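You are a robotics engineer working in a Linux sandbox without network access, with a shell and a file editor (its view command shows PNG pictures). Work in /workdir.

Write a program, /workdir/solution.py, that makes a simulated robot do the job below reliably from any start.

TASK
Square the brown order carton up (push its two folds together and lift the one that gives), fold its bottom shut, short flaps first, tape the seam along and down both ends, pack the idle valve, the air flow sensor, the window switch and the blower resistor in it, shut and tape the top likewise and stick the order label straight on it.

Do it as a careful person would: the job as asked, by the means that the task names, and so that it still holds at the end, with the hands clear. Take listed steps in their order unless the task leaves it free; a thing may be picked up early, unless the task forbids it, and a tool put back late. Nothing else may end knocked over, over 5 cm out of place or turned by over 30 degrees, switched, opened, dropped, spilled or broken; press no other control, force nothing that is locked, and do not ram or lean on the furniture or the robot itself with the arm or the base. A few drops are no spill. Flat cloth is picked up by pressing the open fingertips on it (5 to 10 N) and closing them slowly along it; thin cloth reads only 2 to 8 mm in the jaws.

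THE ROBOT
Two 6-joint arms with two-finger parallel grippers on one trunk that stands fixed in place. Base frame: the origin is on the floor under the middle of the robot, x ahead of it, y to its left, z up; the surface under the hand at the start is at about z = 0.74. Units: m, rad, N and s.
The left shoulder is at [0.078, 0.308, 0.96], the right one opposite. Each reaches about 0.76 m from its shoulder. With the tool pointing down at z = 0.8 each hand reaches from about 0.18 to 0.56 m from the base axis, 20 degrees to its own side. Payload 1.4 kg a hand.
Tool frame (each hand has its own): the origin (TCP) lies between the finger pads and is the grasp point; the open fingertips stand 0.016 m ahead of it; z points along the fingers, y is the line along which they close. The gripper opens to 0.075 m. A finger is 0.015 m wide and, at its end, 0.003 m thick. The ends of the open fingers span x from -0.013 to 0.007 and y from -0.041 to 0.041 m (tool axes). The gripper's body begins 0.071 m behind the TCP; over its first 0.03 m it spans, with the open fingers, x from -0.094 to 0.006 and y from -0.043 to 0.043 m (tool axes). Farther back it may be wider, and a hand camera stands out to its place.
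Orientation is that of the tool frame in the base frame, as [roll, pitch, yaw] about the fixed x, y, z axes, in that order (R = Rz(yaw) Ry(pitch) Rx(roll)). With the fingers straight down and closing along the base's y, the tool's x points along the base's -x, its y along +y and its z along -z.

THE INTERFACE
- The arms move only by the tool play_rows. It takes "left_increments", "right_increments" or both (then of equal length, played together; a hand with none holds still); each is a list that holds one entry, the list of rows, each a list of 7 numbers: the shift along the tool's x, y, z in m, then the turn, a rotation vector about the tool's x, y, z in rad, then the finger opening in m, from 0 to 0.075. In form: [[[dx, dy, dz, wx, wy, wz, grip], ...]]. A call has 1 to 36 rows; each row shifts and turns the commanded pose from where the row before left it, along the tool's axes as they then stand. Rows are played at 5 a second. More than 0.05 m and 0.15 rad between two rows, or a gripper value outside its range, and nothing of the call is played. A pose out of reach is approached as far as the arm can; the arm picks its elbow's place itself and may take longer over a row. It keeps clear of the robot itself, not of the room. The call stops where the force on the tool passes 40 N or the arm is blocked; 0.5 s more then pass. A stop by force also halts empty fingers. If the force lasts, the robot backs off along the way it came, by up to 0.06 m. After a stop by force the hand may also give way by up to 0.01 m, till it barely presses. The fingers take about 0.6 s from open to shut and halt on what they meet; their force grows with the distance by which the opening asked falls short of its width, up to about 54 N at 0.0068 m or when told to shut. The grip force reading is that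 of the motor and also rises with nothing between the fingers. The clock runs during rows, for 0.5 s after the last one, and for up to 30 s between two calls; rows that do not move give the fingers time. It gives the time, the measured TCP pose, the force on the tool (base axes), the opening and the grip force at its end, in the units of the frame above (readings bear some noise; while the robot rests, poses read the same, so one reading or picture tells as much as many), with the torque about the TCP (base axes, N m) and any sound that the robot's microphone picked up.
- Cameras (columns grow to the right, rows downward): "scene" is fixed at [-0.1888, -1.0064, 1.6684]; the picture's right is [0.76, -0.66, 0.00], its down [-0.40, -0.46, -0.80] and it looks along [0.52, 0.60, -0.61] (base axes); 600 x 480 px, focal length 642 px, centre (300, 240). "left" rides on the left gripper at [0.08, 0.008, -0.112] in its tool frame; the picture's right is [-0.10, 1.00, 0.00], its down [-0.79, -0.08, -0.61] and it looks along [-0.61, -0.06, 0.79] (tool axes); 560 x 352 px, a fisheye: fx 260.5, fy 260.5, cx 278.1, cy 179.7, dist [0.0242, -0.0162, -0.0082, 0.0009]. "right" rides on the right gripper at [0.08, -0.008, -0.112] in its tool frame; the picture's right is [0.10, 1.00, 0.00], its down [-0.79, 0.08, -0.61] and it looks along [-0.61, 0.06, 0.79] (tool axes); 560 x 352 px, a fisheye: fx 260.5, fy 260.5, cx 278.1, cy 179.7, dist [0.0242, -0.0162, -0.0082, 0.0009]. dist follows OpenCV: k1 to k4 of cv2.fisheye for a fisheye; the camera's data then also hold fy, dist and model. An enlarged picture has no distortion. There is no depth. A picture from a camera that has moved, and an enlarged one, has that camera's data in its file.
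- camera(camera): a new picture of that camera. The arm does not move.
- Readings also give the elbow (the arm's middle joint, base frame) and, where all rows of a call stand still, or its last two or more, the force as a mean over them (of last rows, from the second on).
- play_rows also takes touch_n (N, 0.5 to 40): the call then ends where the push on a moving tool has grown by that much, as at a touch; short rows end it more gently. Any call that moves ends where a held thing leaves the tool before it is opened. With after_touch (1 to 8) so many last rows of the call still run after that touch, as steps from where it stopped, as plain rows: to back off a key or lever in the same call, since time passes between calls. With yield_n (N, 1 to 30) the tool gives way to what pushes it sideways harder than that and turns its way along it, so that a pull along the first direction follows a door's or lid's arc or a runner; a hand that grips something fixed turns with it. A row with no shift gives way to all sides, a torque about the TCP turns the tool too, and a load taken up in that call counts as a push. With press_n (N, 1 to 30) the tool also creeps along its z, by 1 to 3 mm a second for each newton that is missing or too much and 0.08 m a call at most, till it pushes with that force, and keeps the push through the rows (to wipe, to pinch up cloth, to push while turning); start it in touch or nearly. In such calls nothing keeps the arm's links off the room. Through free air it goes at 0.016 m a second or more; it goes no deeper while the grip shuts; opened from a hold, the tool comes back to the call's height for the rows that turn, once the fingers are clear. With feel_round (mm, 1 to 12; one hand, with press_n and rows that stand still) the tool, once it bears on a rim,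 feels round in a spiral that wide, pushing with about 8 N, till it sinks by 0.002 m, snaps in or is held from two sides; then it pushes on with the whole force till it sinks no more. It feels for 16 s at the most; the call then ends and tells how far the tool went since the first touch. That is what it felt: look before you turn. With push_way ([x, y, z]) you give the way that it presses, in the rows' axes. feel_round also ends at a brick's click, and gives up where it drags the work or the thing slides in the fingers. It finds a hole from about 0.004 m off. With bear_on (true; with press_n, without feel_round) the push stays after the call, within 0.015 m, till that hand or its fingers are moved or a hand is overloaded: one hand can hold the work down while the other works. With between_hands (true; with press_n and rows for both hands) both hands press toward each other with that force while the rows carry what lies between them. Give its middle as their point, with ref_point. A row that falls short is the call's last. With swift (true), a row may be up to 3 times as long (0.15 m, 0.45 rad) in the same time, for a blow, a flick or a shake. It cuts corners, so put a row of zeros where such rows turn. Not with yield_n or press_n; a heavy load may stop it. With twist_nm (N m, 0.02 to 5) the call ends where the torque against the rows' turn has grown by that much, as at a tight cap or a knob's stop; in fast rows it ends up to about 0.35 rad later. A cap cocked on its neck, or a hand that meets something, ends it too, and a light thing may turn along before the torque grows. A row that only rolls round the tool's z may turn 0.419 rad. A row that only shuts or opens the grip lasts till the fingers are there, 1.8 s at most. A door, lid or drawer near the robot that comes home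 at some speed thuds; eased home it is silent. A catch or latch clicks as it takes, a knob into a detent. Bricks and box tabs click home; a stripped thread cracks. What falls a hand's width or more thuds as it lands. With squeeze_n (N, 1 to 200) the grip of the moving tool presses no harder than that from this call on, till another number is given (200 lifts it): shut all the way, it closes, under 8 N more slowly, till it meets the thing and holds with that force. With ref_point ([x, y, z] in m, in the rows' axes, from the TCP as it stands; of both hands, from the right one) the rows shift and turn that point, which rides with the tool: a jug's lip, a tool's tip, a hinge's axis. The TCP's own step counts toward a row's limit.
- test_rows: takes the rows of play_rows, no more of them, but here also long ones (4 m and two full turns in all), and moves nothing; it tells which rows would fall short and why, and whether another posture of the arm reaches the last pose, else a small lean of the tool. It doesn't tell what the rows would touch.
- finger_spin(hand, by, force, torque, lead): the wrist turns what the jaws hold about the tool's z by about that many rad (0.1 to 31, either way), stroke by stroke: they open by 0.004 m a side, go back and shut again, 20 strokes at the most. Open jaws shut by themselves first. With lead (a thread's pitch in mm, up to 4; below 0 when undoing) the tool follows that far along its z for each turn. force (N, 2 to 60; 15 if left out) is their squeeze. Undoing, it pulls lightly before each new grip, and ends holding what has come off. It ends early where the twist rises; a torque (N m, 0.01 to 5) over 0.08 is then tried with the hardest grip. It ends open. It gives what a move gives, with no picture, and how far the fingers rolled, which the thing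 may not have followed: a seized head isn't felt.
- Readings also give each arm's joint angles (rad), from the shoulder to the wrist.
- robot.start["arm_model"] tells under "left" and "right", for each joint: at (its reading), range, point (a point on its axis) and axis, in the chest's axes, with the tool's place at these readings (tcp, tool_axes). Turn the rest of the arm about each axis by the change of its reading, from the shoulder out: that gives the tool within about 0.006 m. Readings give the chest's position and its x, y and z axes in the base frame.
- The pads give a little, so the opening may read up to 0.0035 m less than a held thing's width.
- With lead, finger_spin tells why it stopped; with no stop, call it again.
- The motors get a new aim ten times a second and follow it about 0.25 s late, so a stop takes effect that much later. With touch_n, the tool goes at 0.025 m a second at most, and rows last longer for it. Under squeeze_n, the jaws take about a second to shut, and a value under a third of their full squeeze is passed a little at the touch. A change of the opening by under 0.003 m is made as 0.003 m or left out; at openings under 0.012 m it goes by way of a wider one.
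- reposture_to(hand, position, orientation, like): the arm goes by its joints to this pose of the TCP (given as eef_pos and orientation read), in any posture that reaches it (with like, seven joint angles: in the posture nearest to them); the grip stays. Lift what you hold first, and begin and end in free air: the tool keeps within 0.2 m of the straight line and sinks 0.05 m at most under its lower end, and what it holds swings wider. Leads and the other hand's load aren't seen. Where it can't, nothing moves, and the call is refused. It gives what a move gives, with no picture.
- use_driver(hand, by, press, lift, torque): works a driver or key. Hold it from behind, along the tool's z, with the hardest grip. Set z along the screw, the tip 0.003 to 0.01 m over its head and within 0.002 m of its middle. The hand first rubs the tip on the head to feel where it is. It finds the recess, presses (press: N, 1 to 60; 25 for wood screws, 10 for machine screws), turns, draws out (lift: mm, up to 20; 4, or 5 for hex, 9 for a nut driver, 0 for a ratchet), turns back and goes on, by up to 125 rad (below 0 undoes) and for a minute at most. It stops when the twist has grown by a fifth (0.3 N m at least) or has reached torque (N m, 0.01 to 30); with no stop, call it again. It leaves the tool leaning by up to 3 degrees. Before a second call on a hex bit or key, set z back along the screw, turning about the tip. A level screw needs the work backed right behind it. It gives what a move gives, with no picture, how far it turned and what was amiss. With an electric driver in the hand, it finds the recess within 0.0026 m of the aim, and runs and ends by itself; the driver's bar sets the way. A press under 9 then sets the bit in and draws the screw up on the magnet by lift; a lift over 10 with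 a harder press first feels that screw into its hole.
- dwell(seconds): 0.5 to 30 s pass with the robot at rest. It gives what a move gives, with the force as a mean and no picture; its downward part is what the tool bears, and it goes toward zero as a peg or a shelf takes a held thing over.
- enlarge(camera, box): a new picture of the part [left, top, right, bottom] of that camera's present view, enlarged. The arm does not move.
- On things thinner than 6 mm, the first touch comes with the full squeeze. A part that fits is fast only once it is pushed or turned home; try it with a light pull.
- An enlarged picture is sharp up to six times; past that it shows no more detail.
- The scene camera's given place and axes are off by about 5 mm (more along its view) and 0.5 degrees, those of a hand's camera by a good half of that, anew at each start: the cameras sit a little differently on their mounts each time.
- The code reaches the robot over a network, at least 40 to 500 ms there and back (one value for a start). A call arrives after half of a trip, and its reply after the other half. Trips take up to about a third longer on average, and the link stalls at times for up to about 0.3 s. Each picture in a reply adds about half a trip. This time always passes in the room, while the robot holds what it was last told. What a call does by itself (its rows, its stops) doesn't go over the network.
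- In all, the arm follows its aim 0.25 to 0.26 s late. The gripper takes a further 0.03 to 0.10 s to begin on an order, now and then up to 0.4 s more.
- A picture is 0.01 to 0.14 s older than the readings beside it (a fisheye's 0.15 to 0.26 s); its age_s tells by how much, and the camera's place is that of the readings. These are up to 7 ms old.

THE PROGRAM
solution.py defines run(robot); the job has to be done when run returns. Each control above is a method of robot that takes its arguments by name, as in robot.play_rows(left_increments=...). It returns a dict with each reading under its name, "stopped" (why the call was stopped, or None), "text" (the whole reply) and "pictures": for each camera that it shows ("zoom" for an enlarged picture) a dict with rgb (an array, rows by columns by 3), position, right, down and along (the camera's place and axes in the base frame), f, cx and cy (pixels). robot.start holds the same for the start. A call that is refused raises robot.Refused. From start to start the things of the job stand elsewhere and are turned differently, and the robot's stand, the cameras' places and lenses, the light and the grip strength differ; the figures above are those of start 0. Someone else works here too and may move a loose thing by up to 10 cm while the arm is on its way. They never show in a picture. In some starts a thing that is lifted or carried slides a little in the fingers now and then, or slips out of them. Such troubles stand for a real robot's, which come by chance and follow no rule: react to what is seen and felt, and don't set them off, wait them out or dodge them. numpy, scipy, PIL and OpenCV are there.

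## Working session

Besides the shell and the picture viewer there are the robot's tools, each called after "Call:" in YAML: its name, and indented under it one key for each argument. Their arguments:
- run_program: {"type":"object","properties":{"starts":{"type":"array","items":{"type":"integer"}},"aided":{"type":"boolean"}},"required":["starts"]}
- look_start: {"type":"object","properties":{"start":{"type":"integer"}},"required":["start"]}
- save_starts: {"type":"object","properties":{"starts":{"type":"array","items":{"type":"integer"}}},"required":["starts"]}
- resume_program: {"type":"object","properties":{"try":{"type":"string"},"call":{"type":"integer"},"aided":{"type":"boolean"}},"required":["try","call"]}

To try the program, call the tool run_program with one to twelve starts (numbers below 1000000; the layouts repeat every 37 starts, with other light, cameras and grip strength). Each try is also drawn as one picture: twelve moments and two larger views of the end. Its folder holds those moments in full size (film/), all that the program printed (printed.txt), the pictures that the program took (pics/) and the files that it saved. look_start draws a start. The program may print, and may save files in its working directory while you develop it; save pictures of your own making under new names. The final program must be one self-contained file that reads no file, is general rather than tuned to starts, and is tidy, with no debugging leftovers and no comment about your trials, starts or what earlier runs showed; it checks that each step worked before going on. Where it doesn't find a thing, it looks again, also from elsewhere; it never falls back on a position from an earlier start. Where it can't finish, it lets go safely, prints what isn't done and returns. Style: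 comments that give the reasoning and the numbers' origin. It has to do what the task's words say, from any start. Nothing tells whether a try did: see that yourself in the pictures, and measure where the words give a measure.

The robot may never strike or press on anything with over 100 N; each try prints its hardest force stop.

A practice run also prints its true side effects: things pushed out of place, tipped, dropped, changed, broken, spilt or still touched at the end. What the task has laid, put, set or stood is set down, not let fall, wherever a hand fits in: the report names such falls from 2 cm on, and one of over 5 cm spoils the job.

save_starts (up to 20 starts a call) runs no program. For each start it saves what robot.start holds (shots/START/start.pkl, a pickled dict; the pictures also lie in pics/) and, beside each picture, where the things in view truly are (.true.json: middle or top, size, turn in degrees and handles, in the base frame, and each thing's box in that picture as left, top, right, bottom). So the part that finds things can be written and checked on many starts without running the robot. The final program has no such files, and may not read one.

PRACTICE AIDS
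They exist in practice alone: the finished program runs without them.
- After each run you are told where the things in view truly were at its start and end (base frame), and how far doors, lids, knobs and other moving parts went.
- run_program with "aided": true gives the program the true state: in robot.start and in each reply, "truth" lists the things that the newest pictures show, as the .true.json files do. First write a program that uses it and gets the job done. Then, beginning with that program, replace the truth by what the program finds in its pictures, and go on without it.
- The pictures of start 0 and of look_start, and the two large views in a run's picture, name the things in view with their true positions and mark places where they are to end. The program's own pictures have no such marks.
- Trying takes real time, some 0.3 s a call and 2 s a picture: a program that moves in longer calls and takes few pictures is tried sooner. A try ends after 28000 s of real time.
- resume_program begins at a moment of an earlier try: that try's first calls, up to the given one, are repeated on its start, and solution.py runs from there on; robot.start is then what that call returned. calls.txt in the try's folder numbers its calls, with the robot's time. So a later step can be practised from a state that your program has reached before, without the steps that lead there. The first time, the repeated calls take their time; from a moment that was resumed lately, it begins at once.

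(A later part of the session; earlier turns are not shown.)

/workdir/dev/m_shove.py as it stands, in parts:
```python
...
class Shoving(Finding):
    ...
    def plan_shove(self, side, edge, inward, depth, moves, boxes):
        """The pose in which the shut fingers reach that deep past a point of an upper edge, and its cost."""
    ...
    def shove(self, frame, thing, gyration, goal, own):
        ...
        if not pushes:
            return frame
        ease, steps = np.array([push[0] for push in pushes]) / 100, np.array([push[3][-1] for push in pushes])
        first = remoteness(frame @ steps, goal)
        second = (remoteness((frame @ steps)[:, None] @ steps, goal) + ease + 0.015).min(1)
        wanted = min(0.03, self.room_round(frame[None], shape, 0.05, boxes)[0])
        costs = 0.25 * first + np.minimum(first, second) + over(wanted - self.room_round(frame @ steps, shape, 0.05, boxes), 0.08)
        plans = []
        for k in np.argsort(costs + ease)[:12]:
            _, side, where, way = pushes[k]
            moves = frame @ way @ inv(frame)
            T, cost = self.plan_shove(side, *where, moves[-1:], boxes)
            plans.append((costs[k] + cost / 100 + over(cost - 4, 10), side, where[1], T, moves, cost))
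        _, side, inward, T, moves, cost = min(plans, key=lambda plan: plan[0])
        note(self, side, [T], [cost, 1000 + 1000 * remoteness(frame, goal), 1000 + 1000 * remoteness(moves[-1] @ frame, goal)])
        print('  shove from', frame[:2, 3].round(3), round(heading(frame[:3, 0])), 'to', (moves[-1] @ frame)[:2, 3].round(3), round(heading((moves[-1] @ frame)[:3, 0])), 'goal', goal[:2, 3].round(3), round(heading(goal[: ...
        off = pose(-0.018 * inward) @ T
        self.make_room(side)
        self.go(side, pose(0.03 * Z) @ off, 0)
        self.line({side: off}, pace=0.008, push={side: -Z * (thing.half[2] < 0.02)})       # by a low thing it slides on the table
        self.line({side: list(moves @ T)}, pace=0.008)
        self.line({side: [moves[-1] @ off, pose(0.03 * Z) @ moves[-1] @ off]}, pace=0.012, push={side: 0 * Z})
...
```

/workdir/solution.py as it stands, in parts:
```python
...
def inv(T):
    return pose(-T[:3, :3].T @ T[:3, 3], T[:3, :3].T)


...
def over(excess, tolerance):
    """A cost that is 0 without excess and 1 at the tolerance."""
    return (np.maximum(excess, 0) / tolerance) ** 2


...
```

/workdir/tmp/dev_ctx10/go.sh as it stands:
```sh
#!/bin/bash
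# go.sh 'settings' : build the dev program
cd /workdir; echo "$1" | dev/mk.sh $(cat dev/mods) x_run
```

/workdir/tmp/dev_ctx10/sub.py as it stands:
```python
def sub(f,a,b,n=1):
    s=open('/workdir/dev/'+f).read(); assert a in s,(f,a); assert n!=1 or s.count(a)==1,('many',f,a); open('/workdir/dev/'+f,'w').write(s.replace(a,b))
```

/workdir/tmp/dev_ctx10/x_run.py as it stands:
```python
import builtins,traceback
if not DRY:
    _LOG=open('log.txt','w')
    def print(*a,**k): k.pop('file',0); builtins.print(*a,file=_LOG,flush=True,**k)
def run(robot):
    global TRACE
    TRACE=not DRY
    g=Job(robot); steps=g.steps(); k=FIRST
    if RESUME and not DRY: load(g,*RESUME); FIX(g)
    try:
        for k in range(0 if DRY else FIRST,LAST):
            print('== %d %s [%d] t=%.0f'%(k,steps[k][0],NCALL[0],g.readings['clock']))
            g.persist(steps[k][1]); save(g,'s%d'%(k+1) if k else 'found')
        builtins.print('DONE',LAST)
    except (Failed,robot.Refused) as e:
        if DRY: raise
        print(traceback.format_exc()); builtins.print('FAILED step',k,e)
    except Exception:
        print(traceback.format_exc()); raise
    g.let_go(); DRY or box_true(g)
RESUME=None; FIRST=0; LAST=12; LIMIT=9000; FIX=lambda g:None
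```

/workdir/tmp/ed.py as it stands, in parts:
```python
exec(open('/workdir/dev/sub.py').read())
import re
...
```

```bash
cd /workdir; cat dev/dry.py dev/stubs.py; cat tmp/c1.py tmp/top.py; nproc
```

```text
"""dry.py [starts|all] [-v]: run solution.py on a purely kinematic robot with perception stubbed"""
import os; os.environ['OMP_NUM_THREADS']=os.environ['OPENBLAS_NUM_THREADS']='1'
import pickle,sys,io,contextlib,traceback,time,copy,signal,multiprocessing as mp
src=open('/workdir/solution.py').read(); src=src[:src.index('import os as _os')] if 'import os as _os' in src else src
exec(compile(src,'/workdir/solution.py','exec'))
W=_U(open('/workdir/dev/worlds.pkl','rb')).load()
LOG=[];CLOCK=[0]
def call(self,control,**a):
    CLOCK[0]+=a.get('seconds',0)+.3+sum([.5+.2*len(a[k][0]) for k in a if k.endswith('increments')][:1]); self.readings['clock']=CLOCK[0]
    for h,arm in self.arm.items():
        T=forward(h,arm.q-arm.unread(arm.q)); self.readings[h+'_eef_pos']=T[:3,3]; self.readings[h+'_orientation']=Rotation.from_matrix(T[:3,:3]).as_euler('xyz'); self.readings[h+'_finger_gap']=arm.grip
    return dict(self.readings,stopped=None,text='heard: rip, rip',pictures=dict(self.robot.start['pictures'],zoom=self.robot.start['pictures']['scene']))
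Arms.call=call; save=lambda g,name='',**k:LOG.append('[%s]'%name); TRACE=0
trace=rep=angles=zoomat=hzoom=lambda *a,**k:None
def note(g,side,way,costs): LOG.append('%s%s %.1f'%(sys._getframe(1).f_code.co_name[:6],side[0].upper(),min(costs)))
play0=Arms.play
def play(self,paths,**k):
    for h,p in paths.items():
        q,m=inverse(h,forward(h,np.array(p)))
        if m.min()<.0: LOG.append('LOW(%s %s %.2f)'%([f.name for f in traceback.extract_stack() if f.name not in ('play','line','stay','go')][-1],h[0],m.min()))
    return play0(self,paths,**k)
Arms.play=play
exec(open('/workdir/dev/stubs.py').read())
def one(s):
    class Fake:
        start=pickle.load(open('/workdir/shots/%d/start.pkl'%s,'rb')); world=copy.deepcopy(W[s])
        class Refused(Exception): pass
    LOG.clear();CLOCK[0]=41;t=time.time();out=io.StringIO();signal.signal(signal.SIGALRM,lambda *a:1/0);signal.alarm(500)
    try:
        with contextlib.redirect_stdout(out): run(Fake())
        end='ok'
    except Failed as e: end='FAILED '+str(e)+' in '+'>'.join(f.name for f in traceback.extract_tb(e.__traceback__)[2:])
    except Exception: end=traceback.format_exc()[-700:]
    signal.alarm(0)
    log=LOG if '-v' in sys.argv else [l for l in LOG if not l.split()[-1].replace('.','').replace('-','').isdigit() and l[0]!='[' or l[0]!='[' and float(l.split()[-1])>float(os.environ.get('OVER',2))]
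    return '%d: %s => %s (sim %.0f cpu %.0f)'%(s,', '.join(log),end,CLOCK[0],time.time()-t)+('\n'+out.getvalue() if '-p' in sys.argv else '')
if __name__=='__main__':
    a=[x for x in sys.argv[1:] if x[0]!='-']; starts=range(37) if a==['all'] else [int(x) for x in a] or [12]
    with mp.Pool(2) as p:
        for r in p.imap(one,starts): print(r,flush=True)
def _find_all(self):
    self.__dict__.update(self.robot.world); self.eye=W['eye']; self.on_table=within(self.outline,GROUND)>.004
    for h,q in zip(SIDES,TOUR[-1]): self.arm[h].q=q.copy(); self.arm[h].grip=0; self.arm[h].sent=forward(h,q)
    self.gun_home=self.gun; self.wait(.5); self.expect_parts([pose((*b.frame[:2,3],self.table),b.frame[:3,:3]) for b in self.solids['parts']])
Finding.find_all=_find_all
class NoView:
    def hide_boxes(self,*a,**k): pass
class Patch:
    def __init__(self,*a): pass
    def under(self,s): return np.ones(1000)
Finding.look=lambda self,side:NoView()
Finding.fit_part=lambda self,v,guess,t=0:(guess,1)
seen_parts=lambda *a:None
def _find_carton(self,rivals=(),shear=0,**k): self.carton.folded.update(k); self.expect(self.carton); self.view_carton(0); return 1
Finding.find_carton=_find_carton
def _fg(self,views): self.solids['gun']=gun_boxes(self.gun); return True
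Finding.find_gun=_fg
_shove=Shoving.shove
def _sh(self,frame,thing,gyr,goal,own):
    r=_shove(self,frame,thing,gyr,goal,own); LOG.append('SHOVE%d'%(100*gyr))
    if frame is self.gun: self.gun=r
    self.expect_parts([r if p is frame else p for p in self.parts]); return r
Shoving.shove=_sh
Finding.find_flat=Finding.find_label=lambda self,views:None
patches_of=lambda *a,**k:[]
fit=lambda patches,model,guess,*a,**k:(np.asarray(guess,float),1)
def _grasp(self,side,widths,squeeze): self.set_grip(side,np.mean(widths),7); a=self.arm[side]; a.held,a.taken_at=a.gap,a.aim
Arms.grasp=_grasp
_lay=Taping.lay_strip
Taping.lay_strip=lambda self:(_lay(self),True)[1]
_missed=Missed.__init__
def _m(self,*a): LOG.append('MISSED(%s in %s)'%(a[0][4:],'>'.join(f.name for f in traceback.extract_stack()[-6:-1] if f.name not in('persist','run','go','route','line')))); _missed(self,*a)
Missed.__init__=_m
def _lfp(self,count,near):
    if len(self.parts)<count: raise Failed('parts')
    return True
Finding.look_for_parts=_lfp
import os; os.environ['OMP_NUM_THREADS']='1'
MODS=open('dev/mods').read().split();exec(open('dev/off.py').read())
import copy
W=_U(open('dev/worlds.pkl','rb')).load()
def world(s):
    class F: start=pickle.load(open('shots/%d/start.pkl'%s,'rb'))
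    g=Packing(F()); g.__dict__.update(copy.deepcopy(W[s])); return g
if __name__=='__main__':
  for s in range(37):
    g=world(s); flat=g.flat
    c=Carton(flat @ pose((0, -WALL / 2, (SHORT + CARD) / 2), rot(X, 90)), WALL + FLAP); g.expect(c)
    edge=max(SIDES,key=lambda e:c.crease(e)[2,3])
    holds=grid((-.04,0,.04),range(-70,71,5),(1,-1)); out=[]
    for lean in (0,-10,-20):
        r=[]
        for side in SIDES:
            T=astride(holds,c,edge,0,lean,FLAP-.028)
            cost=np.maximum(g.strain(side,T,g.boxes('carton')+c.boxes(**{edge:180}),opening=.04,alone=True)[1],g.strain(side,pose(.04*c.frame[:3,2])@T,g.boxes('carton'),opening=.04,alone=True)[1]); k=cost.argmin()
            r.append((round(cost[k],1),side[0],int((cost<1).sum()),int(holds[k,1])))
        out.append('%.1f %s n%d t%d'%min(r))
    print(s,c.middle[:2].round(2),round(heading(flat[:3,0])),' | '.join(out))
exec(open('tmp/c1.py').read().split("if __name__")[0])
def topview(g,title='',extra=(),k=230):
    o=np.full((int(1.05*k),int(1.7*k),3),255,np.uint8)
    px=lambda P:np.int32(np.c_[(0.7-np.asarray(P)[...,1])*k,(1.0-np.asarray(P)[...,0])*k])
    cv2.fillPoly(o,[px(g.outline)],(245,225,205))
    col=dict(trunk=(90,90,90),carton=(60,110,160),gun=(0,0,220),sheet=(160,160,160),feeder=(0,0,0),parts=(0,140,0))
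    for n,bs in g.solids.items():
        for b in bs: cv2.polylines(o,[cv2.convexHull(px(b.corners()))],True,col.get(n,(255,0,255)),1)
    for h in SIDES:
        c=px(FOOT[h][None])[0]; cv2.circle(o,tuple(map(int,c)),3,(0,0,0),-1); cv2.circle(o,tuple(map(int,c)),int(.6*k),(200,200,200),1)
    for P in extra: cv2.polylines(o,[cv2.convexHull(px(P))],True,(255,0,255),1)
    cv2.putText(o,title,(3,14),0,.5,(0,0,0)); return o
def sheet(ims,cols):
    ims=list(ims)+[ims[0]*0]*(-len(ims)%cols); cv2.imwrite('tmp/a.png',np.vstack([np.hstack(ims[i:i+cols]) for i in range(0,len(ims),cols)]))
if __name__=='__main__': sheet([topview(world(s),str(s),k=215) for s in (2,10,17,20,23,25,29,36,11,5,24,27,28,4,7)],5)
2
```

```bash
cd /workdir; sed -i 's/LAST=12/LAST=13/' dev/x_run.py; python3 - <<'E'
exec(open('/workdir/dev/sub.py').read())
sub('m_shove.py','''        for k in np.argsort(costs + ease)[:12]:
            _, side, where, way = pushes[k]
            moves = frame @ way @ inv(frame)
            T, cost = self.plan_shove(side, *where, moves[-1:], boxes)
            plans.append((costs[k] + cost / 100 + over(cost - 4, 10), side, where[1], T, moves, cost))
''','''        for k in np.argsort(costs + ease)[:40]:
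            _, side, where, way = pushes[k]
            if len(plans) < 8:
                moves = frame @ way @ inv(frame)
                T, cost = self.plan_shove(side, *where, moves[-1:], boxes)
                plans += [(costs[k] + cost / 100 + over(cost - 4, 10), side, where[1], T, moves, cost)] * bool(cost < 6)
        if not plans:
            return frame
''')
E
dev/go.sh ''; cp solution.py tmp/sol_dry.py; (OVER=3.8 nohup python3 dev/dry.py all > tmp/dry_all.txt 2>&1 &) ; sleep 2
```

```text
(no output)
```

Call:
run_program:
  starts: [38,40,45,46,49,44]
  aided: true

```text
start 38: the program crashed; ended at 85 s after 46 calls; force stops 0; side effects: wj tape gun is still touched; picture: runs/079_start38/film.png
truly, at the start (base frame, m): brown order carton middle [0.459, -0.215, 0.734], turned -92.0 degrees; idle valve middle [0.513, 0.012, 0.75], turned -91.0 degrees; brown order carton inside top [0.414, -0.214, 0.821], turned -92.0 degrees; air flow sensor middle [0.324, -0.033, 0.745], turned 9.0 degrees; window switch middle [0.33, 0.112, 0.748], turned 68.0 degrees; blower resistor middle [0.428, 0.127, 0.747], turned 120.0 degrees; order label middle [0.618, 0.024, 0.807], turned -92.0 degrees; brown order carton front bottom flap middle [0.365, -0.212, 0.734], turned to 0.0 degrees (shut 90.0, open 0.0); brown order carton left bottom flap middle [0.37, -0.177, 0.741], turned to 0.0 degrees (shut 90.0, open 0.0); brown order carton back bottom flap middle [0.359, -0.382, 0.744], turned to 0.0 degrees (shut 90.0, open 0.0); brown order carton left wall middle [0.46, -0.18, 0.741], turned to 2.0 degrees (shut 90.0, open 0.0); brown order carton back wall middle [0.452, -0.385, 0.744], turned to 178.0 degrees (shut 90.0, open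 0.0); brown order carton right bottom flap middle [0.361, -0.417, 0.737], turned to -0.0 degrees (shut 90.0, open 0.0); brown order carton right wall middle [0.451, -0.421, 0.737], turned to 2.0 degrees (shut 90.0, open 0.0); brown order carton left top flap middle [0.55, -0.184, 0.741], turned to 0.0 degrees (shut 90.0, open 0.0); brown order carton front top flap middle [0.553, -0.219, 0.734], turned to 0.0 degrees (shut 90.0, open 0.0)
truly, at the end (base frame, m): brown order carton middle [0.459, -0.215, 0.734], turned -92.0 degrees; idle valve middle [0.513, 0.012, 0.75], turned -91.0 degrees; brown order carton inside top [0.414, -0.214, 0.821], turned -92.0 degrees; air flow sensor middle [0.324, -0.033, 0.745], turned 9.0 degrees; window switch middle [0.33, 0.112, 0.748], turned 68.0 degrees; blower resistor middle [0.428, 0.127, 0.747], turned 120.0 degrees; order label middle [0.618, 0.024, 0.807], turned -92.0 degrees; red tape gun middle [0.456, -0.659, 0.792], turned 10.0 degrees; brown order carton right wall middle [0.451, -0.421, 0.737], turned to 2.0 degrees (shut 90.0, open 0.0); brown order carton right bottom flap middle [0.361, -0.417, 0.737], turned to -0.0 degrees (shut 90.0, open 0.0); brown order carton right top flap middle [0.541, -0.424, 0.737], turned to -0.0 degrees (shut 90.0, open 0.0); brown order carton back wall middle [0.452, -0.385, 0.744], turned to 178.0 degrees (shut 90.0, open 0.0); brown order carton back bottom flap middle [0.359, -0.382, 0.744], turned to 0.0 degrees (shut 90.0, open 0.0); brown order carton back top flap middle [0.546, -0.389, 0.744], turned to 0.0 degrees (shut 90.0, open 0.0)
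truly, parts that move: brown order carton front bottom flap turns from 90 (shut) to 0 (open) degrees: 0 at the start, 0 to 0 on the way, 0 at the end; brown order carton left bottom flap turns from 90 (shut) to 0 (open) degrees: 0 at the start, 0 to 0 on the way, 0 at the end; brown order carton back bottom flap turns from 90 (shut) to 0 (open) degrees: 0 at the start, 0 to 0 on the way, 0 at the end; brown order carton left wall turns from 90 (shut) to 0 (open) degrees: 2 at the start, 2 to 2 on the way, 2 at the end; brown order carton back wall turns from 90 (shut) to 0 (open) degrees: 178 at the start, 178 to 178 on the way, 178 at the end; brown order carton right bottom flap turns from 90 (shut) to 0 (open) degrees: -0 at the start, -0 to -0 on the way, -0 at the end; brown order carton right wall turns from 90 (shut) to 0 (open) degrees: 2 at the start, 2 to 2 on the way, 2 at the end; brown order carton left top flap turns from 90 (shut) to 0 (open) degrees: 0 at the start, 0 to 0 on the way, 0 at the end
Traceback (most recent call last):
  File "solution.py", line 2516, in run
    g.persist(steps[k][1]); save(g,'s%d'%(k+1) if k else 'found')
    ~~~~~~~~~^^^^^^^^^^^^^
  File "solution.py", line 2342, in persist
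    return step()
  File "solution.py", line 1888, in clear_gun
    self.lay_gun_ready()
    ~~~~~~~~~~~~~~~~~~^^
  File "solution.py", line 1882, in lay_gun_ready
    self.shift_gun(places[costs.argmin()])
    ~~~~~~~~~~~~~~^^^^^^^^^^^^^^^^^^^^^^^^
  File "solution.py", line 1857, in shift_gun
    self.take_gun(PLAIN_GRIPS[costs.argmin()])
    ~~~~~~~~~~~~~^^^^^^^^^^^^^^^^^^^^^^^^^^^^^
  File "solution.py", line 1922, in take_gun
    gun_error(self)
    ~~~~~~~~~^^^^^^
  File "solution.py", line 2487, in gun_error
    a=g.arm[RIGHT]; G=a.tool@inv(g.gun_hold); TRUTH.clear(); cam(g,'scene'); t=TRUTH.get('red tape gun'); C=g.carton.frame
                                                                                                            ^^^^^^^^^^^^^^
AttributeError: 'NoneType' object has no attribute 'frame'

start 40: the program ran to its end; ended at 1643 s after 840 calls; force stops 0; side effects: none; picture: runs/079_start40/film.png
truly, at the start (base frame, m): brown order carton middle [0.402, -0.369, 0.737], turned -110.0 degrees; idle valve middle [0.398, 0.056, 0.753], turned 34.0 degrees; brown order carton inside top [0.36, -0.354, 0.824], turned -110.0 degrees; air flow sensor middle [0.337, -0.088, 0.748], turned 26.0 degrees; window switch middle [0.632, -0.018, 0.751], turned -141.0 degrees; blower resistor middle [0.469, -0.097, 0.75], turned 140.0 degrees; order label middle [0.642, -0.147, 0.81], turned -105.0 degrees; brown order carton left bottom flap middle [0.33, -0.305, 0.744], turned to 0.0 degrees (shut 90.0, open 0.0); brown order carton front bottom flap middle [0.314, -0.337, 0.737], turned to 0.0 degrees (shut 90.0, open 0.0); brown order carton left wall middle [0.414, -0.336, 0.744], turned to 2.0 degrees (shut 90.0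, open 0.0); brown order carton back bottom flap middle [0.256, -0.496, 0.747], turned to 0.0 degrees (shut 90.0, open 0.0); brown order carton back wall middle [0.344, -0.529, 0.747], turned to 178.0 degrees (shut 90.0, open 0.0); brown order carton left top flap middle [0.499, -0.367, 0.744], turned to 0.0 degrees (shut 90.0, open 0.0); brown order carton front top flap middle [0.49, -0.402, 0.737], turned to 0.0 degrees (shut 90.0, open 0.0); brown order carton back top flap middle [0.432, -0.561, 0.747], turned to 0.0 degrees (shut 90.0, open 0.0)
truly, at the end (base frame, m): brown order carton middle [0.502, -0.176, 0.787], turned -49.0 degrees; idle valve middle [0.444, -0.159, 0.76], turned 113.0 degrees; order label middle [0.471, -0.202, 0.84], turned -141.0 degrees; brown order carton back top flap middle [0.404, -0.261, 0.838], turned to 90.1 degrees (shut 90.0, open 0.0); brown order carton back wall middle [0.371, -0.29, 0.787], turned to 90.0 degrees (shut 90.0, open 0.0); brown order carton right top flap middle [0.489, -0.292, 0.834], turned to 90.4 degrees (shut 90.0, open 0.0); brown order carton left top flap middle [0.385, -0.173, 0.834], turned to 90.0 degrees (shut 90.0, open 0.0); brown order carton front top flap middle [0.47, -0.204, 0.838], turned to 90.3 degrees (shut 90.0, open 0.0)
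truly, parts that move: brown order carton left bottom flap turns from 90 (shut) to 0 (open) degrees: 0 at the start, 0 to 121.2 on the way, 89.7 at the end; brown order carton front bottom flap turns from 90 (shut) to 0 (open) degrees: 0 at the start, -4.9 to 90.5 on the way, 90 at the end; brown order carton left wall turns from 90 (shut) to 0 (open) degrees: 2 at the start, 2 to 135 on the way, 90 at the end; brown order carton back bottom flap turns from 90 (shut) to 0 (open) degrees: 0 at the start, -7.2 to 90.3 on the way, 90 at the end; brown order carton back wall turns from 90 (shut) to 0 (open) degrees: 178 at the start, 45 to 178 on the way, 90 at the end; brown order carton left top flap turns from 90 (shut) to 0 (open) degrees: 0 at the start, 0 to 127 on the way, 90 at the end; brown order carton front top flap turns from 90 (shut) to 0 (open) degrees: 0 at the start, -0.6 to 90.3 on the way, 90.3 at the end; brown order carton back top flap turns from 90 (shut) to 0 (open) degrees: 0 at the start, -3.8 to 90.3 on the way, 90.1 at the end
DONE 13

start 45: the program crashed; ended at 89 s after 45 calls; force stops 0; side effects: wj tape gun is still touched; picture: runs/079_start45/film.png
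truly, at the start (base frame, m): brown order carton middle [0.485, -0.24, 0.748], turned -91.0 degrees; idle valve middle [0.395, 0.047, 0.764], turned -75.0 degrees; brown order carton inside top [0.441, -0.24, 0.834], turned -91.0 degrees; air flow sensor middle [0.4, 0.161, 0.759], turned 162.0 degrees; window switch middle [0.595, 0.12, 0.761], turned -79.0 degrees; blower resistor middle [0.499, 0.108, 0.761], turned 59.0 degrees; order label middle [0.639, 0.003, 0.821], turned -91.0 degrees; brown order carton left bottom flap middle [0.396, -0.204, 0.754], turned to 0.0 degrees (shut 90.0, open 0.0); brown order carton front bottom flap middle [0.391, -0.239, 0.748], turned to 0.0 degrees (shut 90.0, open 0.0); brown order carton left wall middle [0.486, -0.205, 0.754], turned to 2.0 degrees (shut 90.0, open 0.0); brown order carton back bottom flap middle [0.389, -0.409, 0.757], turned to 0.0 degrees (shut 90.0, open 0.0); brown order carton left top flap middle [0.576, -0.206, 0.754], turned to 0.0 degrees (shut 90.0, open 0.0); brown order carton front top flap middle [0.579, -0.242, 0.748], turned to 0.0 degrees (shut 90.0, open 0.0); brown order carton back wall middle [0.483, -0.41, 0.757], turned to 178.0 degrees (shut 90.0, open 0.0); brown order carton right bottom flap middle [0.392, -0.444, 0.751], turned to -0.0 degrees (shut 90.0, open 0.0); brown order carton right wall middle [0.482, -0.445, 0.751], turned to 2.0 degrees (shut 90.0, open 0.0)
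truly, at the end (base frame, m): brown order carton middle [0.485, -0.24, 0.748], turned -91.0 degrees; idle valve middle [0.395, 0.047, 0.764], turned -75.0 degrees; brown order carton inside top [0.441, -0.24, 0.834], turned -91.0 degrees; air flow sensor middle [0.4, 0.161, 0.759], turned 162.0 degrees; window switch middle [0.595, 0.12, 0.761], turned -79.0 degrees; blower resistor middle [0.499, 0.108, 0.761], turned 59.0 degrees; order label middle [0.639, 0.003, 0.821], turned -91.0 degrees; red tape gun middle [0.493, -0.685, 0.806], turned 11.0 degrees; brown order carton right wall middle [0.482, -0.445, 0.751], turned to 2.0 degrees (shut 90.0, open 0.0); brown order carton right bottom flap middle [0.392, -0.444, 0.751], turned to -0.0 degrees (shut 90.0, open 0.0); brown order carton right top flap middle [0.572, -0.447, 0.751], turned to -0.0 degrees (shut 90.0, open 0.0); brown order carton back wall middle [0.483, -0.41, 0.757], turned to 178.0 degrees (shut 90.0, open 0.0); brown order carton back bottom flap middle [0.389, -0.409, 0.757], turned to 0.0 degrees (shut 90.0, open 0.0); brown order carton back top flap middle [0.577, -0.411, 0.757], turned to 0.0 degrees (shut 90.0, open 0.0)
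truly, parts that move: brown order carton left bottom flap turns from 90 (shut) to 0 (open) degrees: 0 at the start, 0 to 0 on the way, 0 at the end; brown order carton front bottom flap turns from 90 (shut) to 0 (open) degrees: 0 at the start, 0 to 0 on the way, 0 at the end; brown order carton left wall turns from 90 (shut) to 0 (open) degrees: 2 at the start, 2 to 2 on the way, 2 at the end; brown order carton back bottom flap turns from 90 (shut) to 0 (open) degrees: 0 at the start, 0 to 0 on the way, 0 at the end; brown order carton left top flap turns from 90 (shut) to 0 (open) degrees: 0 at the start, 0 to 0 on the way, 0 at the end; brown order carton front top flap turns from 90 (shut) to 0 (open) degrees: 0 at the start, 0 to 0 on the way, 0 at the end; brown order carton back wall turns from 90 (shut) to 0 (open) degrees: 178 at the start, 178 to 178 on the way, 178 at the end; brown order carton right bottom flap turns from 90 (shut) to 0 (open) degrees: -0 at the start, -0 to -0 on the way, -0 at the end
Traceback (most recent call last):
  File "solution.py", line 2516, in run
    g.persist(steps[k][1]); save(g,'s%d'%(k+1) if k else 'found')
    ~~~~~~~~~^^^^^^^^^^^^^
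  File "solution.py", line 2342, in persist
    return step()
  File "solution.py", line 1888, in clear_gun
    self.lay_gun_ready()
    ~~~~~~~~~~~~~~~~~~^^
  File "solution.py", line 1882, in lay_gun_ready
    self.shift_gun(places[costs.argmin()])
    ~~~~~~~~~~~~~~^^^^^^^^^^^^^^^^^^^^^^^^
  File "solution.py", line 1857, in shift_gun
    self.take_gun(PLAIN_GRIPS[costs.argmin()])
    ~~~~~~~~~~~~~^^^^^^^^^^^^^^^^^^^^^^^^^^^^^
  File "solution.py", line 1922, in take_gun
    gun_error(self)
    ~~~~~~~~~^^^^^^
  File "solution.py", line 2487, in gun_error
    a=g.arm[RIGHT]; G=a.tool@inv(g.gun_hold); TRUTH.clear(); cam(g,'scene'); t=TRUTH.get('red tape gun'); C=g.carton.frame
                                                                                                            ^^^^^^^^^^^^^^
AttributeError: 'NoneType' object has no attribute 'frame'

start 46: the program ran to its end; ended at 1323 s after 566 calls; force stops 0; side effects: none; picture: runs/079_start46/film.png
truly, at the start (base frame, m): brown order carton middle [0.534, -0.067, 0.735], turned -119.0 degrees; idle valve middle [0.454, 0.135, 0.751], turned -101.0 degrees; brown order carton inside top [0.495, -0.045, 0.822], turned -119.0 degrees; air flow sensor middle [0.344, 0.07, 0.746], turned -163.0 degrees; window switch middle [0.444, 0.298, 0.749], turned -78.0 degrees; blower resistor middle [0.337, 0.301, 0.748], turned 7.0 degrees; order label middle [0.582, 0.2, 0.808], turned -95.0 degrees; brown order carton back bottom flap middle [0.37, -0.17, 0.745], turned to 0.0 degrees (shut 90.0, open 0.0); brown order carton right bottom flap middle [0.356, -0.203, 0.738], turned to -0.0 degrees (shut 90.0, open 0.0); brown order carton front bottom flap middle [0.452,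 -0.022, 0.735], turned to 0.0 degrees (shut 90.0, open 0.0); brown order carton back wall middle [0.452, -0.216, 0.745], turned to 178.0 degrees (shut 90.0, open 0.0); brown order carton left bottom flap middle [0.472, 0.007, 0.742], turned to 0.0 degrees (shut 90.0, open 0.0); brown order carton right wall middle [0.435, -0.247, 0.738], turned to 2.0 degrees (shut 90.0, open 0.0); brown order carton left wall middle [0.551, -0.036, 0.742], turned to 2.0 degrees (shut 90.0, open 0.0); brown order carton back top flap middle [0.534, -0.261, 0.745], turned to 0.0 degrees (shut 90.0, open 0.0); brown order carton right top flap middle [0.514, -0.29, 0.738], turned to -0.0 degrees (shut 90.0, open 0.0)
truly, at the end (base frame, m): brown order carton middle [0.574, -0.159, 0.786], turned -29.0 degrees; idle valve middle [0.533, -0.261, 0.757], turned 153.0 degrees; air flow sensor middle [0.521, -0.175, 0.754], turned -30.0 degrees; blower resistor middle [0.578, -0.214, 0.764], turned 150.0 degrees; order label middle [0.582, 0.2, 0.808], turned -95.0 degrees; brown order carton back top flap middle [0.494, -0.3, 0.878], turned to 15.8 degrees (shut 90.0, open 0.0); brown order carton back wall middle [0.488, -0.311, 0.786], turned to 89.5 degrees (shut 90.0, open 0.0); brown order carton left top flap middle [0.462, -0.197, 0.838], turned to 83.1 degrees (shut 90.0, open 0.0)
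truly, parts that move: brown order carton back bottom flap turns from 90 (shut) to 0 (open) degrees: 0 at the start, -22.2 to 90.3 on the way, 90 at the end; brown order carton right bottom flap turns from 90 (shut) to 0 (open) degrees: -0 at the start, -1.2 to 157 on the way, 89.7 at the end; brown order carton front bottom flap turns from 90 (shut) to 0 (open) degrees: 0 at the start, -1.5 to 90.3 on the way, 90 at the end; brown order carton back wall turns from 90 (shut) to 0 (open) degrees: 178 at the start, 45 to 178 on the way, 89.5 at the end; brown order carton left bottom flap turns from 90 (shut) to 0 (open) degrees: 0 at the start, 0 to 120 on the way, 89.7 at the end; brown order carton right wall turns from 90 (shut) to 0 (open) degrees: 2 at the start, 2 to 135 on the way, 90.5 at the end; brown order carton left wall turns from 90 (shut) to 0 (open) degrees: 2 at the start, 2 to 135 on the way, 90.5 at the end; brown order carton back top flap turns from 90 (shut) to 0 (open) degrees: 0 at the start, -4.5 to 38.6 on the way, 15.8 at the end
FAILED step 8 the long flaps do not fold

start 49: the program crashed; ended at 85 s after 46 calls; force stops 0; side effects: wj tape gun is still touched; picture: runs/079_start49/film.png
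truly, at the start (base frame, m): idle valve middle [0.483, 0.214, 0.754], turned 80.0 degrees; brown order carton inside top [0.418, 0.004, 0.825], turned -80.0 degrees; air flow sensor middle [0.234, 0.353, 0.749], turned 81.0 degrees; window switch middle [0.346, 0.389, 0.752], turned 45.0 degrees; blower resistor middle [0.275, 0.27, 0.751], turned 174.0 degrees; order label middle [0.566, 0.279, 0.811], turned -80.0 degrees; brown order carton front bottom flap middle [0.37, -0.005, 0.738], turned to 0.0 degrees (shut 90.0, open 0.0); brown order carton left bottom flap middle [0.367, 0.03, 0.745], turned to 0.0 degrees (shut 90.0, open 0.0); brown order carton back bottom flap middle [0.4, -0.172, 0.748], turned to 0.0 degrees (shut 90.0, open 0.0); brown order carton left wall middle [0.456, 0.046, 0.745], turned to 2.0 degrees (shut 90.0, open 0.0); brown order carton back wall middle [0.492, -0.155, 0.748], turned to 178.0 degrees (shut 90.0, open 0.0); brown order carton left top flap middle [0.544, 0.062, 0.745], turned to 0.0 degrees (shut 90.0, open 0.0); brown order carton front top flap middle [0.554, 0.028, 0.738], turned to 0.0 degrees (shut 90.0, open 0.0); brown order carton back top flap middle [0.584, -0.139, 0.748], turned to 0.0 degrees (shut 90.0, open 0.0); label feeder middle [0.592, 0.284, 0.774], turned -80.0 degrees
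truly, at the end (base frame, m): brown order carton middle [0.462, 0.012, 0.738], turned -80.0 degrees; idle valve middle [0.483, 0.214, 0.754], turned 80.0 degrees; brown order carton inside top [0.418, 0.004, 0.825], turned -80.0 degrees; air flow sensor middle [0.234, 0.353, 0.749], turned 81.0 degrees; window switch middle [0.346, 0.389, 0.752], turned 45.0 degrees; blower resistor middle [0.275, 0.27, 0.751], turned 174.0 degrees; order label middle [0.566, 0.279, 0.811], turned -80.0 degrees; red tape gun middle [0.555, -0.42, 0.796], turned 20.0 degrees; brown order carton right wall middle [0.498, -0.19, 0.741], turned to 2.0 degrees (shut 90.0, open 0.0); brown order carton right bottom flap middle [0.41, -0.206, 0.741], turned to -0.0 degrees (shut 90.0, open 0.0); brown order carton right top flap middle [0.587, -0.174, 0.741], turned to -0.0 degrees (shut 90.0, open 0.0); brown order carton back wall middle [0.492, -0.155, 0.748], turned to 178.0 degrees (shut 90.0, open 0.0); brown order carton back bottom flap middle [0.4, -0.172, 0.748], turned to 0.0 degrees (shut 90.0, open 0.0); brown order carton back top flap middle [0.584, -0.139, 0.748], turned to 0.0 degrees (shut 90.0, open 0.0); label feeder middle [0.592, 0.284, 0.774], turned -80.0 degrees
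truly, parts that move: brown order carton front bottom flap turns from 90 (shut) to 0 (open) degrees: 0 at the start, 0 to 0 on the way, 0 at the end; brown order carton left bottom flap turns from 90 (shut) to 0 (open) degrees: 0 at the start, 0 to 0 on the way, 0 at the end; brown order carton back bottom flap turns from 90 (shut) to 0 (open) degrees: 0 at the start, 0 to 0 on the way, 0 at the end; brown order carton left wall turns from 90 (shut) to 0 (open) degrees: 2 at the start, 2 to 2 on the way, 2 at the end; brown order carton back wall turns from 90 (shut) to 0 (open) degrees: 178 at the start, 178 to 178 on the way, 178 at the end; brown order carton left top flap turns from 90 (shut) to 0 (open) degrees: 0 at the start, 0 to 0 on the way, 0 at the end; brown order carton front top flap turns from 90 (shut) to 0 (open) degrees: 0 at the start, 0 to 0 on the way, 0 at the end; brown order carton back top flap turns from 90 (shut) to 0 (open) degrees: 0 at the start, 0 to 0 on the way, 0 at the end
Traceback (most recent call last):
  File "solution.py", line 2516, in run
    g.persist(steps[k][1]); save(g,'s%d'%(k+1) if k else 'found')
    ~~~~~~~~~^^^^^^^^^^^^^
  File "solution.py", line 2342, in persist
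    return step()
  File "solution.py", line 1888, in clear_gun
    self.lay_gun_ready()
    ~~~~~~~~~~~~~~~~~~^^
  File "solution.py", line 1882, in lay_gun_ready
    self.shift_gun(places[costs.argmin()])
    ~~~~~~~~~~~~~~^^^^^^^^^^^^^^^^^^^^^^^^
  File "solution.py", line 1857, in shift_gun
    self.take_gun(PLAIN_GRIPS[costs.argmin()])
    ~~~~~~~~~~~~~^^^^^^^^^^^^^^^^^^^^^^^^^^^^^
  File "solution.py", line 1922, in take_gun
    gun_error(self)
    ~~~~~~~~~^^^^^^
  File "solution.py", line 2487, in gun_error
    a=g.arm[RIGHT]; G=a.tool@inv(g.gun_hold); TRUTH.clear(); cam(g,'scene'); t=TRUTH.get('red tape gun'); C=g.carton.frame
                                                                                                            ^^^^^^^^^^^^^^
AttributeError: 'NoneType' object has no attribute 'frame'

start 44: the program crashed; ended at 117 s after 65 calls; force stops 0; side effects: wj tape gun is still touched; picture: runs/079_start44/film.png
truly, at the start (base frame, m): brown order carton middle [0.531, -0.285, 0.736], turned -94.0 degrees; idle valve middle [0.547, 0.054, 0.752], turned 69.0 degrees; brown order carton inside top [0.487, -0.282, 0.822], turned -94.0 degrees; air flow sensor middle [0.49, -0.086, 0.747], turned -179.0 degrees; window switch middle [0.432, 0.034, 0.749], turned 156.0 degrees; blower resistor middle [0.586, -0.106, 0.749], turned -73.0 degrees; order label middle [0.75, -0.051, 0.809], turned -101.0 degrees; brown order carton left bottom flap middle [0.444, -0.243, 0.743], turned to 0.0 degrees (shut 90.0, open 0.0); brown order carton front bottom flap middle [0.438, -0.278, 0.736], turned to 0.0 degrees (shut 90.0, open 0.0); brown order carton left wall middle [0.534, -0.25, 0.743], turned to 2.0 degrees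 (shut 90.0, open 0.0); brown order carton back bottom flap middle [0.425, -0.447, 0.746], turned to 0.0 degrees (shut 90.0, open 0.0); brown order carton back wall middle [0.519, -0.454, 0.746], turned to 178.0 degrees (shut 90.0, open 0.0); brown order carton left top flap middle [0.624, -0.256, 0.743], turned to 0.0 degrees (shut 90.0, open 0.0); brown order carton front top flap middle [0.625, -0.292, 0.736], turned to 0.0 degrees (shut 90.0, open 0.0); brown order carton back top flap middle [0.613, -0.461, 0.746], turned to 0.0 degrees (shut 90.0, open 0.0)
truly, at the end (base frame, m): brown order carton middle [0.531, -0.285, 0.736], turned -94.0 degrees; idle valve middle [0.547, 0.054, 0.752], turned 69.0 degrees; brown order carton inside top [0.487, -0.282, 0.822], turned -94.0 degrees; air flow sensor middle [0.49, -0.086, 0.747], turned -179.0 degrees; window switch middle [0.432, 0.034, 0.749], turned 156.0 degrees; blower resistor middle [0.586, -0.106, 0.749], turned -73.0 degrees; order label middle [0.75, -0.051, 0.809], turned -101.0 degrees; red tape gun middle [0.618, -0.683, 0.77], turned 9.0 degrees; brown order carton right wall middle [0.516, -0.49, 0.739], turned to 2.0 degrees (shut 90.0, open 0.0); brown order carton right top flap middle [0.606, -0.496, 0.739], turned to -0.0 degrees (shut 90.0, open 0.0); brown order carton right bottom flap middle [0.427, -0.483, 0.739], turned to -0.0 degrees (shut 90.0, open 0.0); brown order carton back wall middle [0.519, -0.454, 0.746], turned to 178.0 degrees (shut 90.0, open 0.0); brown order carton back top flap middle [0.613, -0.461, 0.746], turned to 0.0 degrees (shut 90.0, open 0.0); brown order carton back bottom flap middle [0.425, -0.447, 0.746], turned to 0.0 degrees (shut 90.0, open 0.0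); brown order carton front top flap middle [0.625, -0.292, 0.736], turned to 0.0 degrees (shut 90.0, open 0.0); brown order carton front bottom flap middle [0.438, -0.278, 0.736], turned to 0.0 degrees (shut 90.0, open 0.0)
truly, parts that move: brown order carton left bottom flap turns from 90 (shut) to 0 (open) degrees: 0 at the start, 0 to 0 on the way, 0 at the end; brown order carton front bottom flap turns from 90 (shut) to 0 (open) degrees: 0 at the start, 0 to 0 on the way, 0 at the end; brown order carton left wall turns from 90 (shut) to 0 (open) degrees: 2 at the start, 2 to 2 on the way, 2 at the end; brown order carton back bottom flap turns from 90 (shut) to 0 (open) degrees: 0 at the start, 0 to 0 on the way, 0 at the end; brown order carton back wall turns from 90 (shut) to 0 (open) degrees: 178 at the start, 178 to 178 on the way, 178 at the end; brown order carton left top flap turns from 90 (shut) to 0 (open) degrees: 0 at the start, 0 to 0 on the way, 0 at the end; brown order carton front top flap turns from 90 (shut) to 0 (open) degrees: 0 at the start, 0 to 0 on the way, 0 at the end; brown order carton back top flap turns from 90 (shut) to 0 (open) degrees: 0 at the start, 0 to 0 on the way, 0 at the end
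Traceback (most recent call last):
  File "solution.py", line 2516, in run
    g.persist(steps[k][1]); save(g,'s%d'%(k+1) if k else 'found')
    ~~~~~~~~~^^^^^^^^^^^^^
  File "solution.py", line 2342, in persist
    return step()
  File "solution.py", line 1888, in clear_gun
    self.lay_gun_ready()
    ~~~~~~~~~~~~~~~~~~^^
  File "solution.py", line 1882, in lay_gun_ready
    self.shift_gun(places[costs.argmin()])
    ~~~~~~~~~~~~~~^^^^^^^^^^^^^^^^^^^^^^^^
  File "solution.py", line 1857, in shift_gun
    self.take_gun(PLAIN_GRIPS[costs.argmin()])
    ~~~~~~~~~~~~~^^^^^^^^^^^^^^^^^^^^^^^^^^^^^
  File "solution.py", line 1922, in take_gun
    gun_error(self)
    ~~~~~~~~~^^^^^^
  File "solution.py", line 2487, in gun_error
    a=g.arm[RIGHT]; G=a.tool@inv(g.gun_hold); TRUTH.clear(); cam(g,'scene'); t=TRUTH.get('red tape gun'); C=g.carton.frame
                                                                                                            ^^^^^^^^^^^^^^
AttributeError: 'NoneType' object has no attribute 'frame'
```

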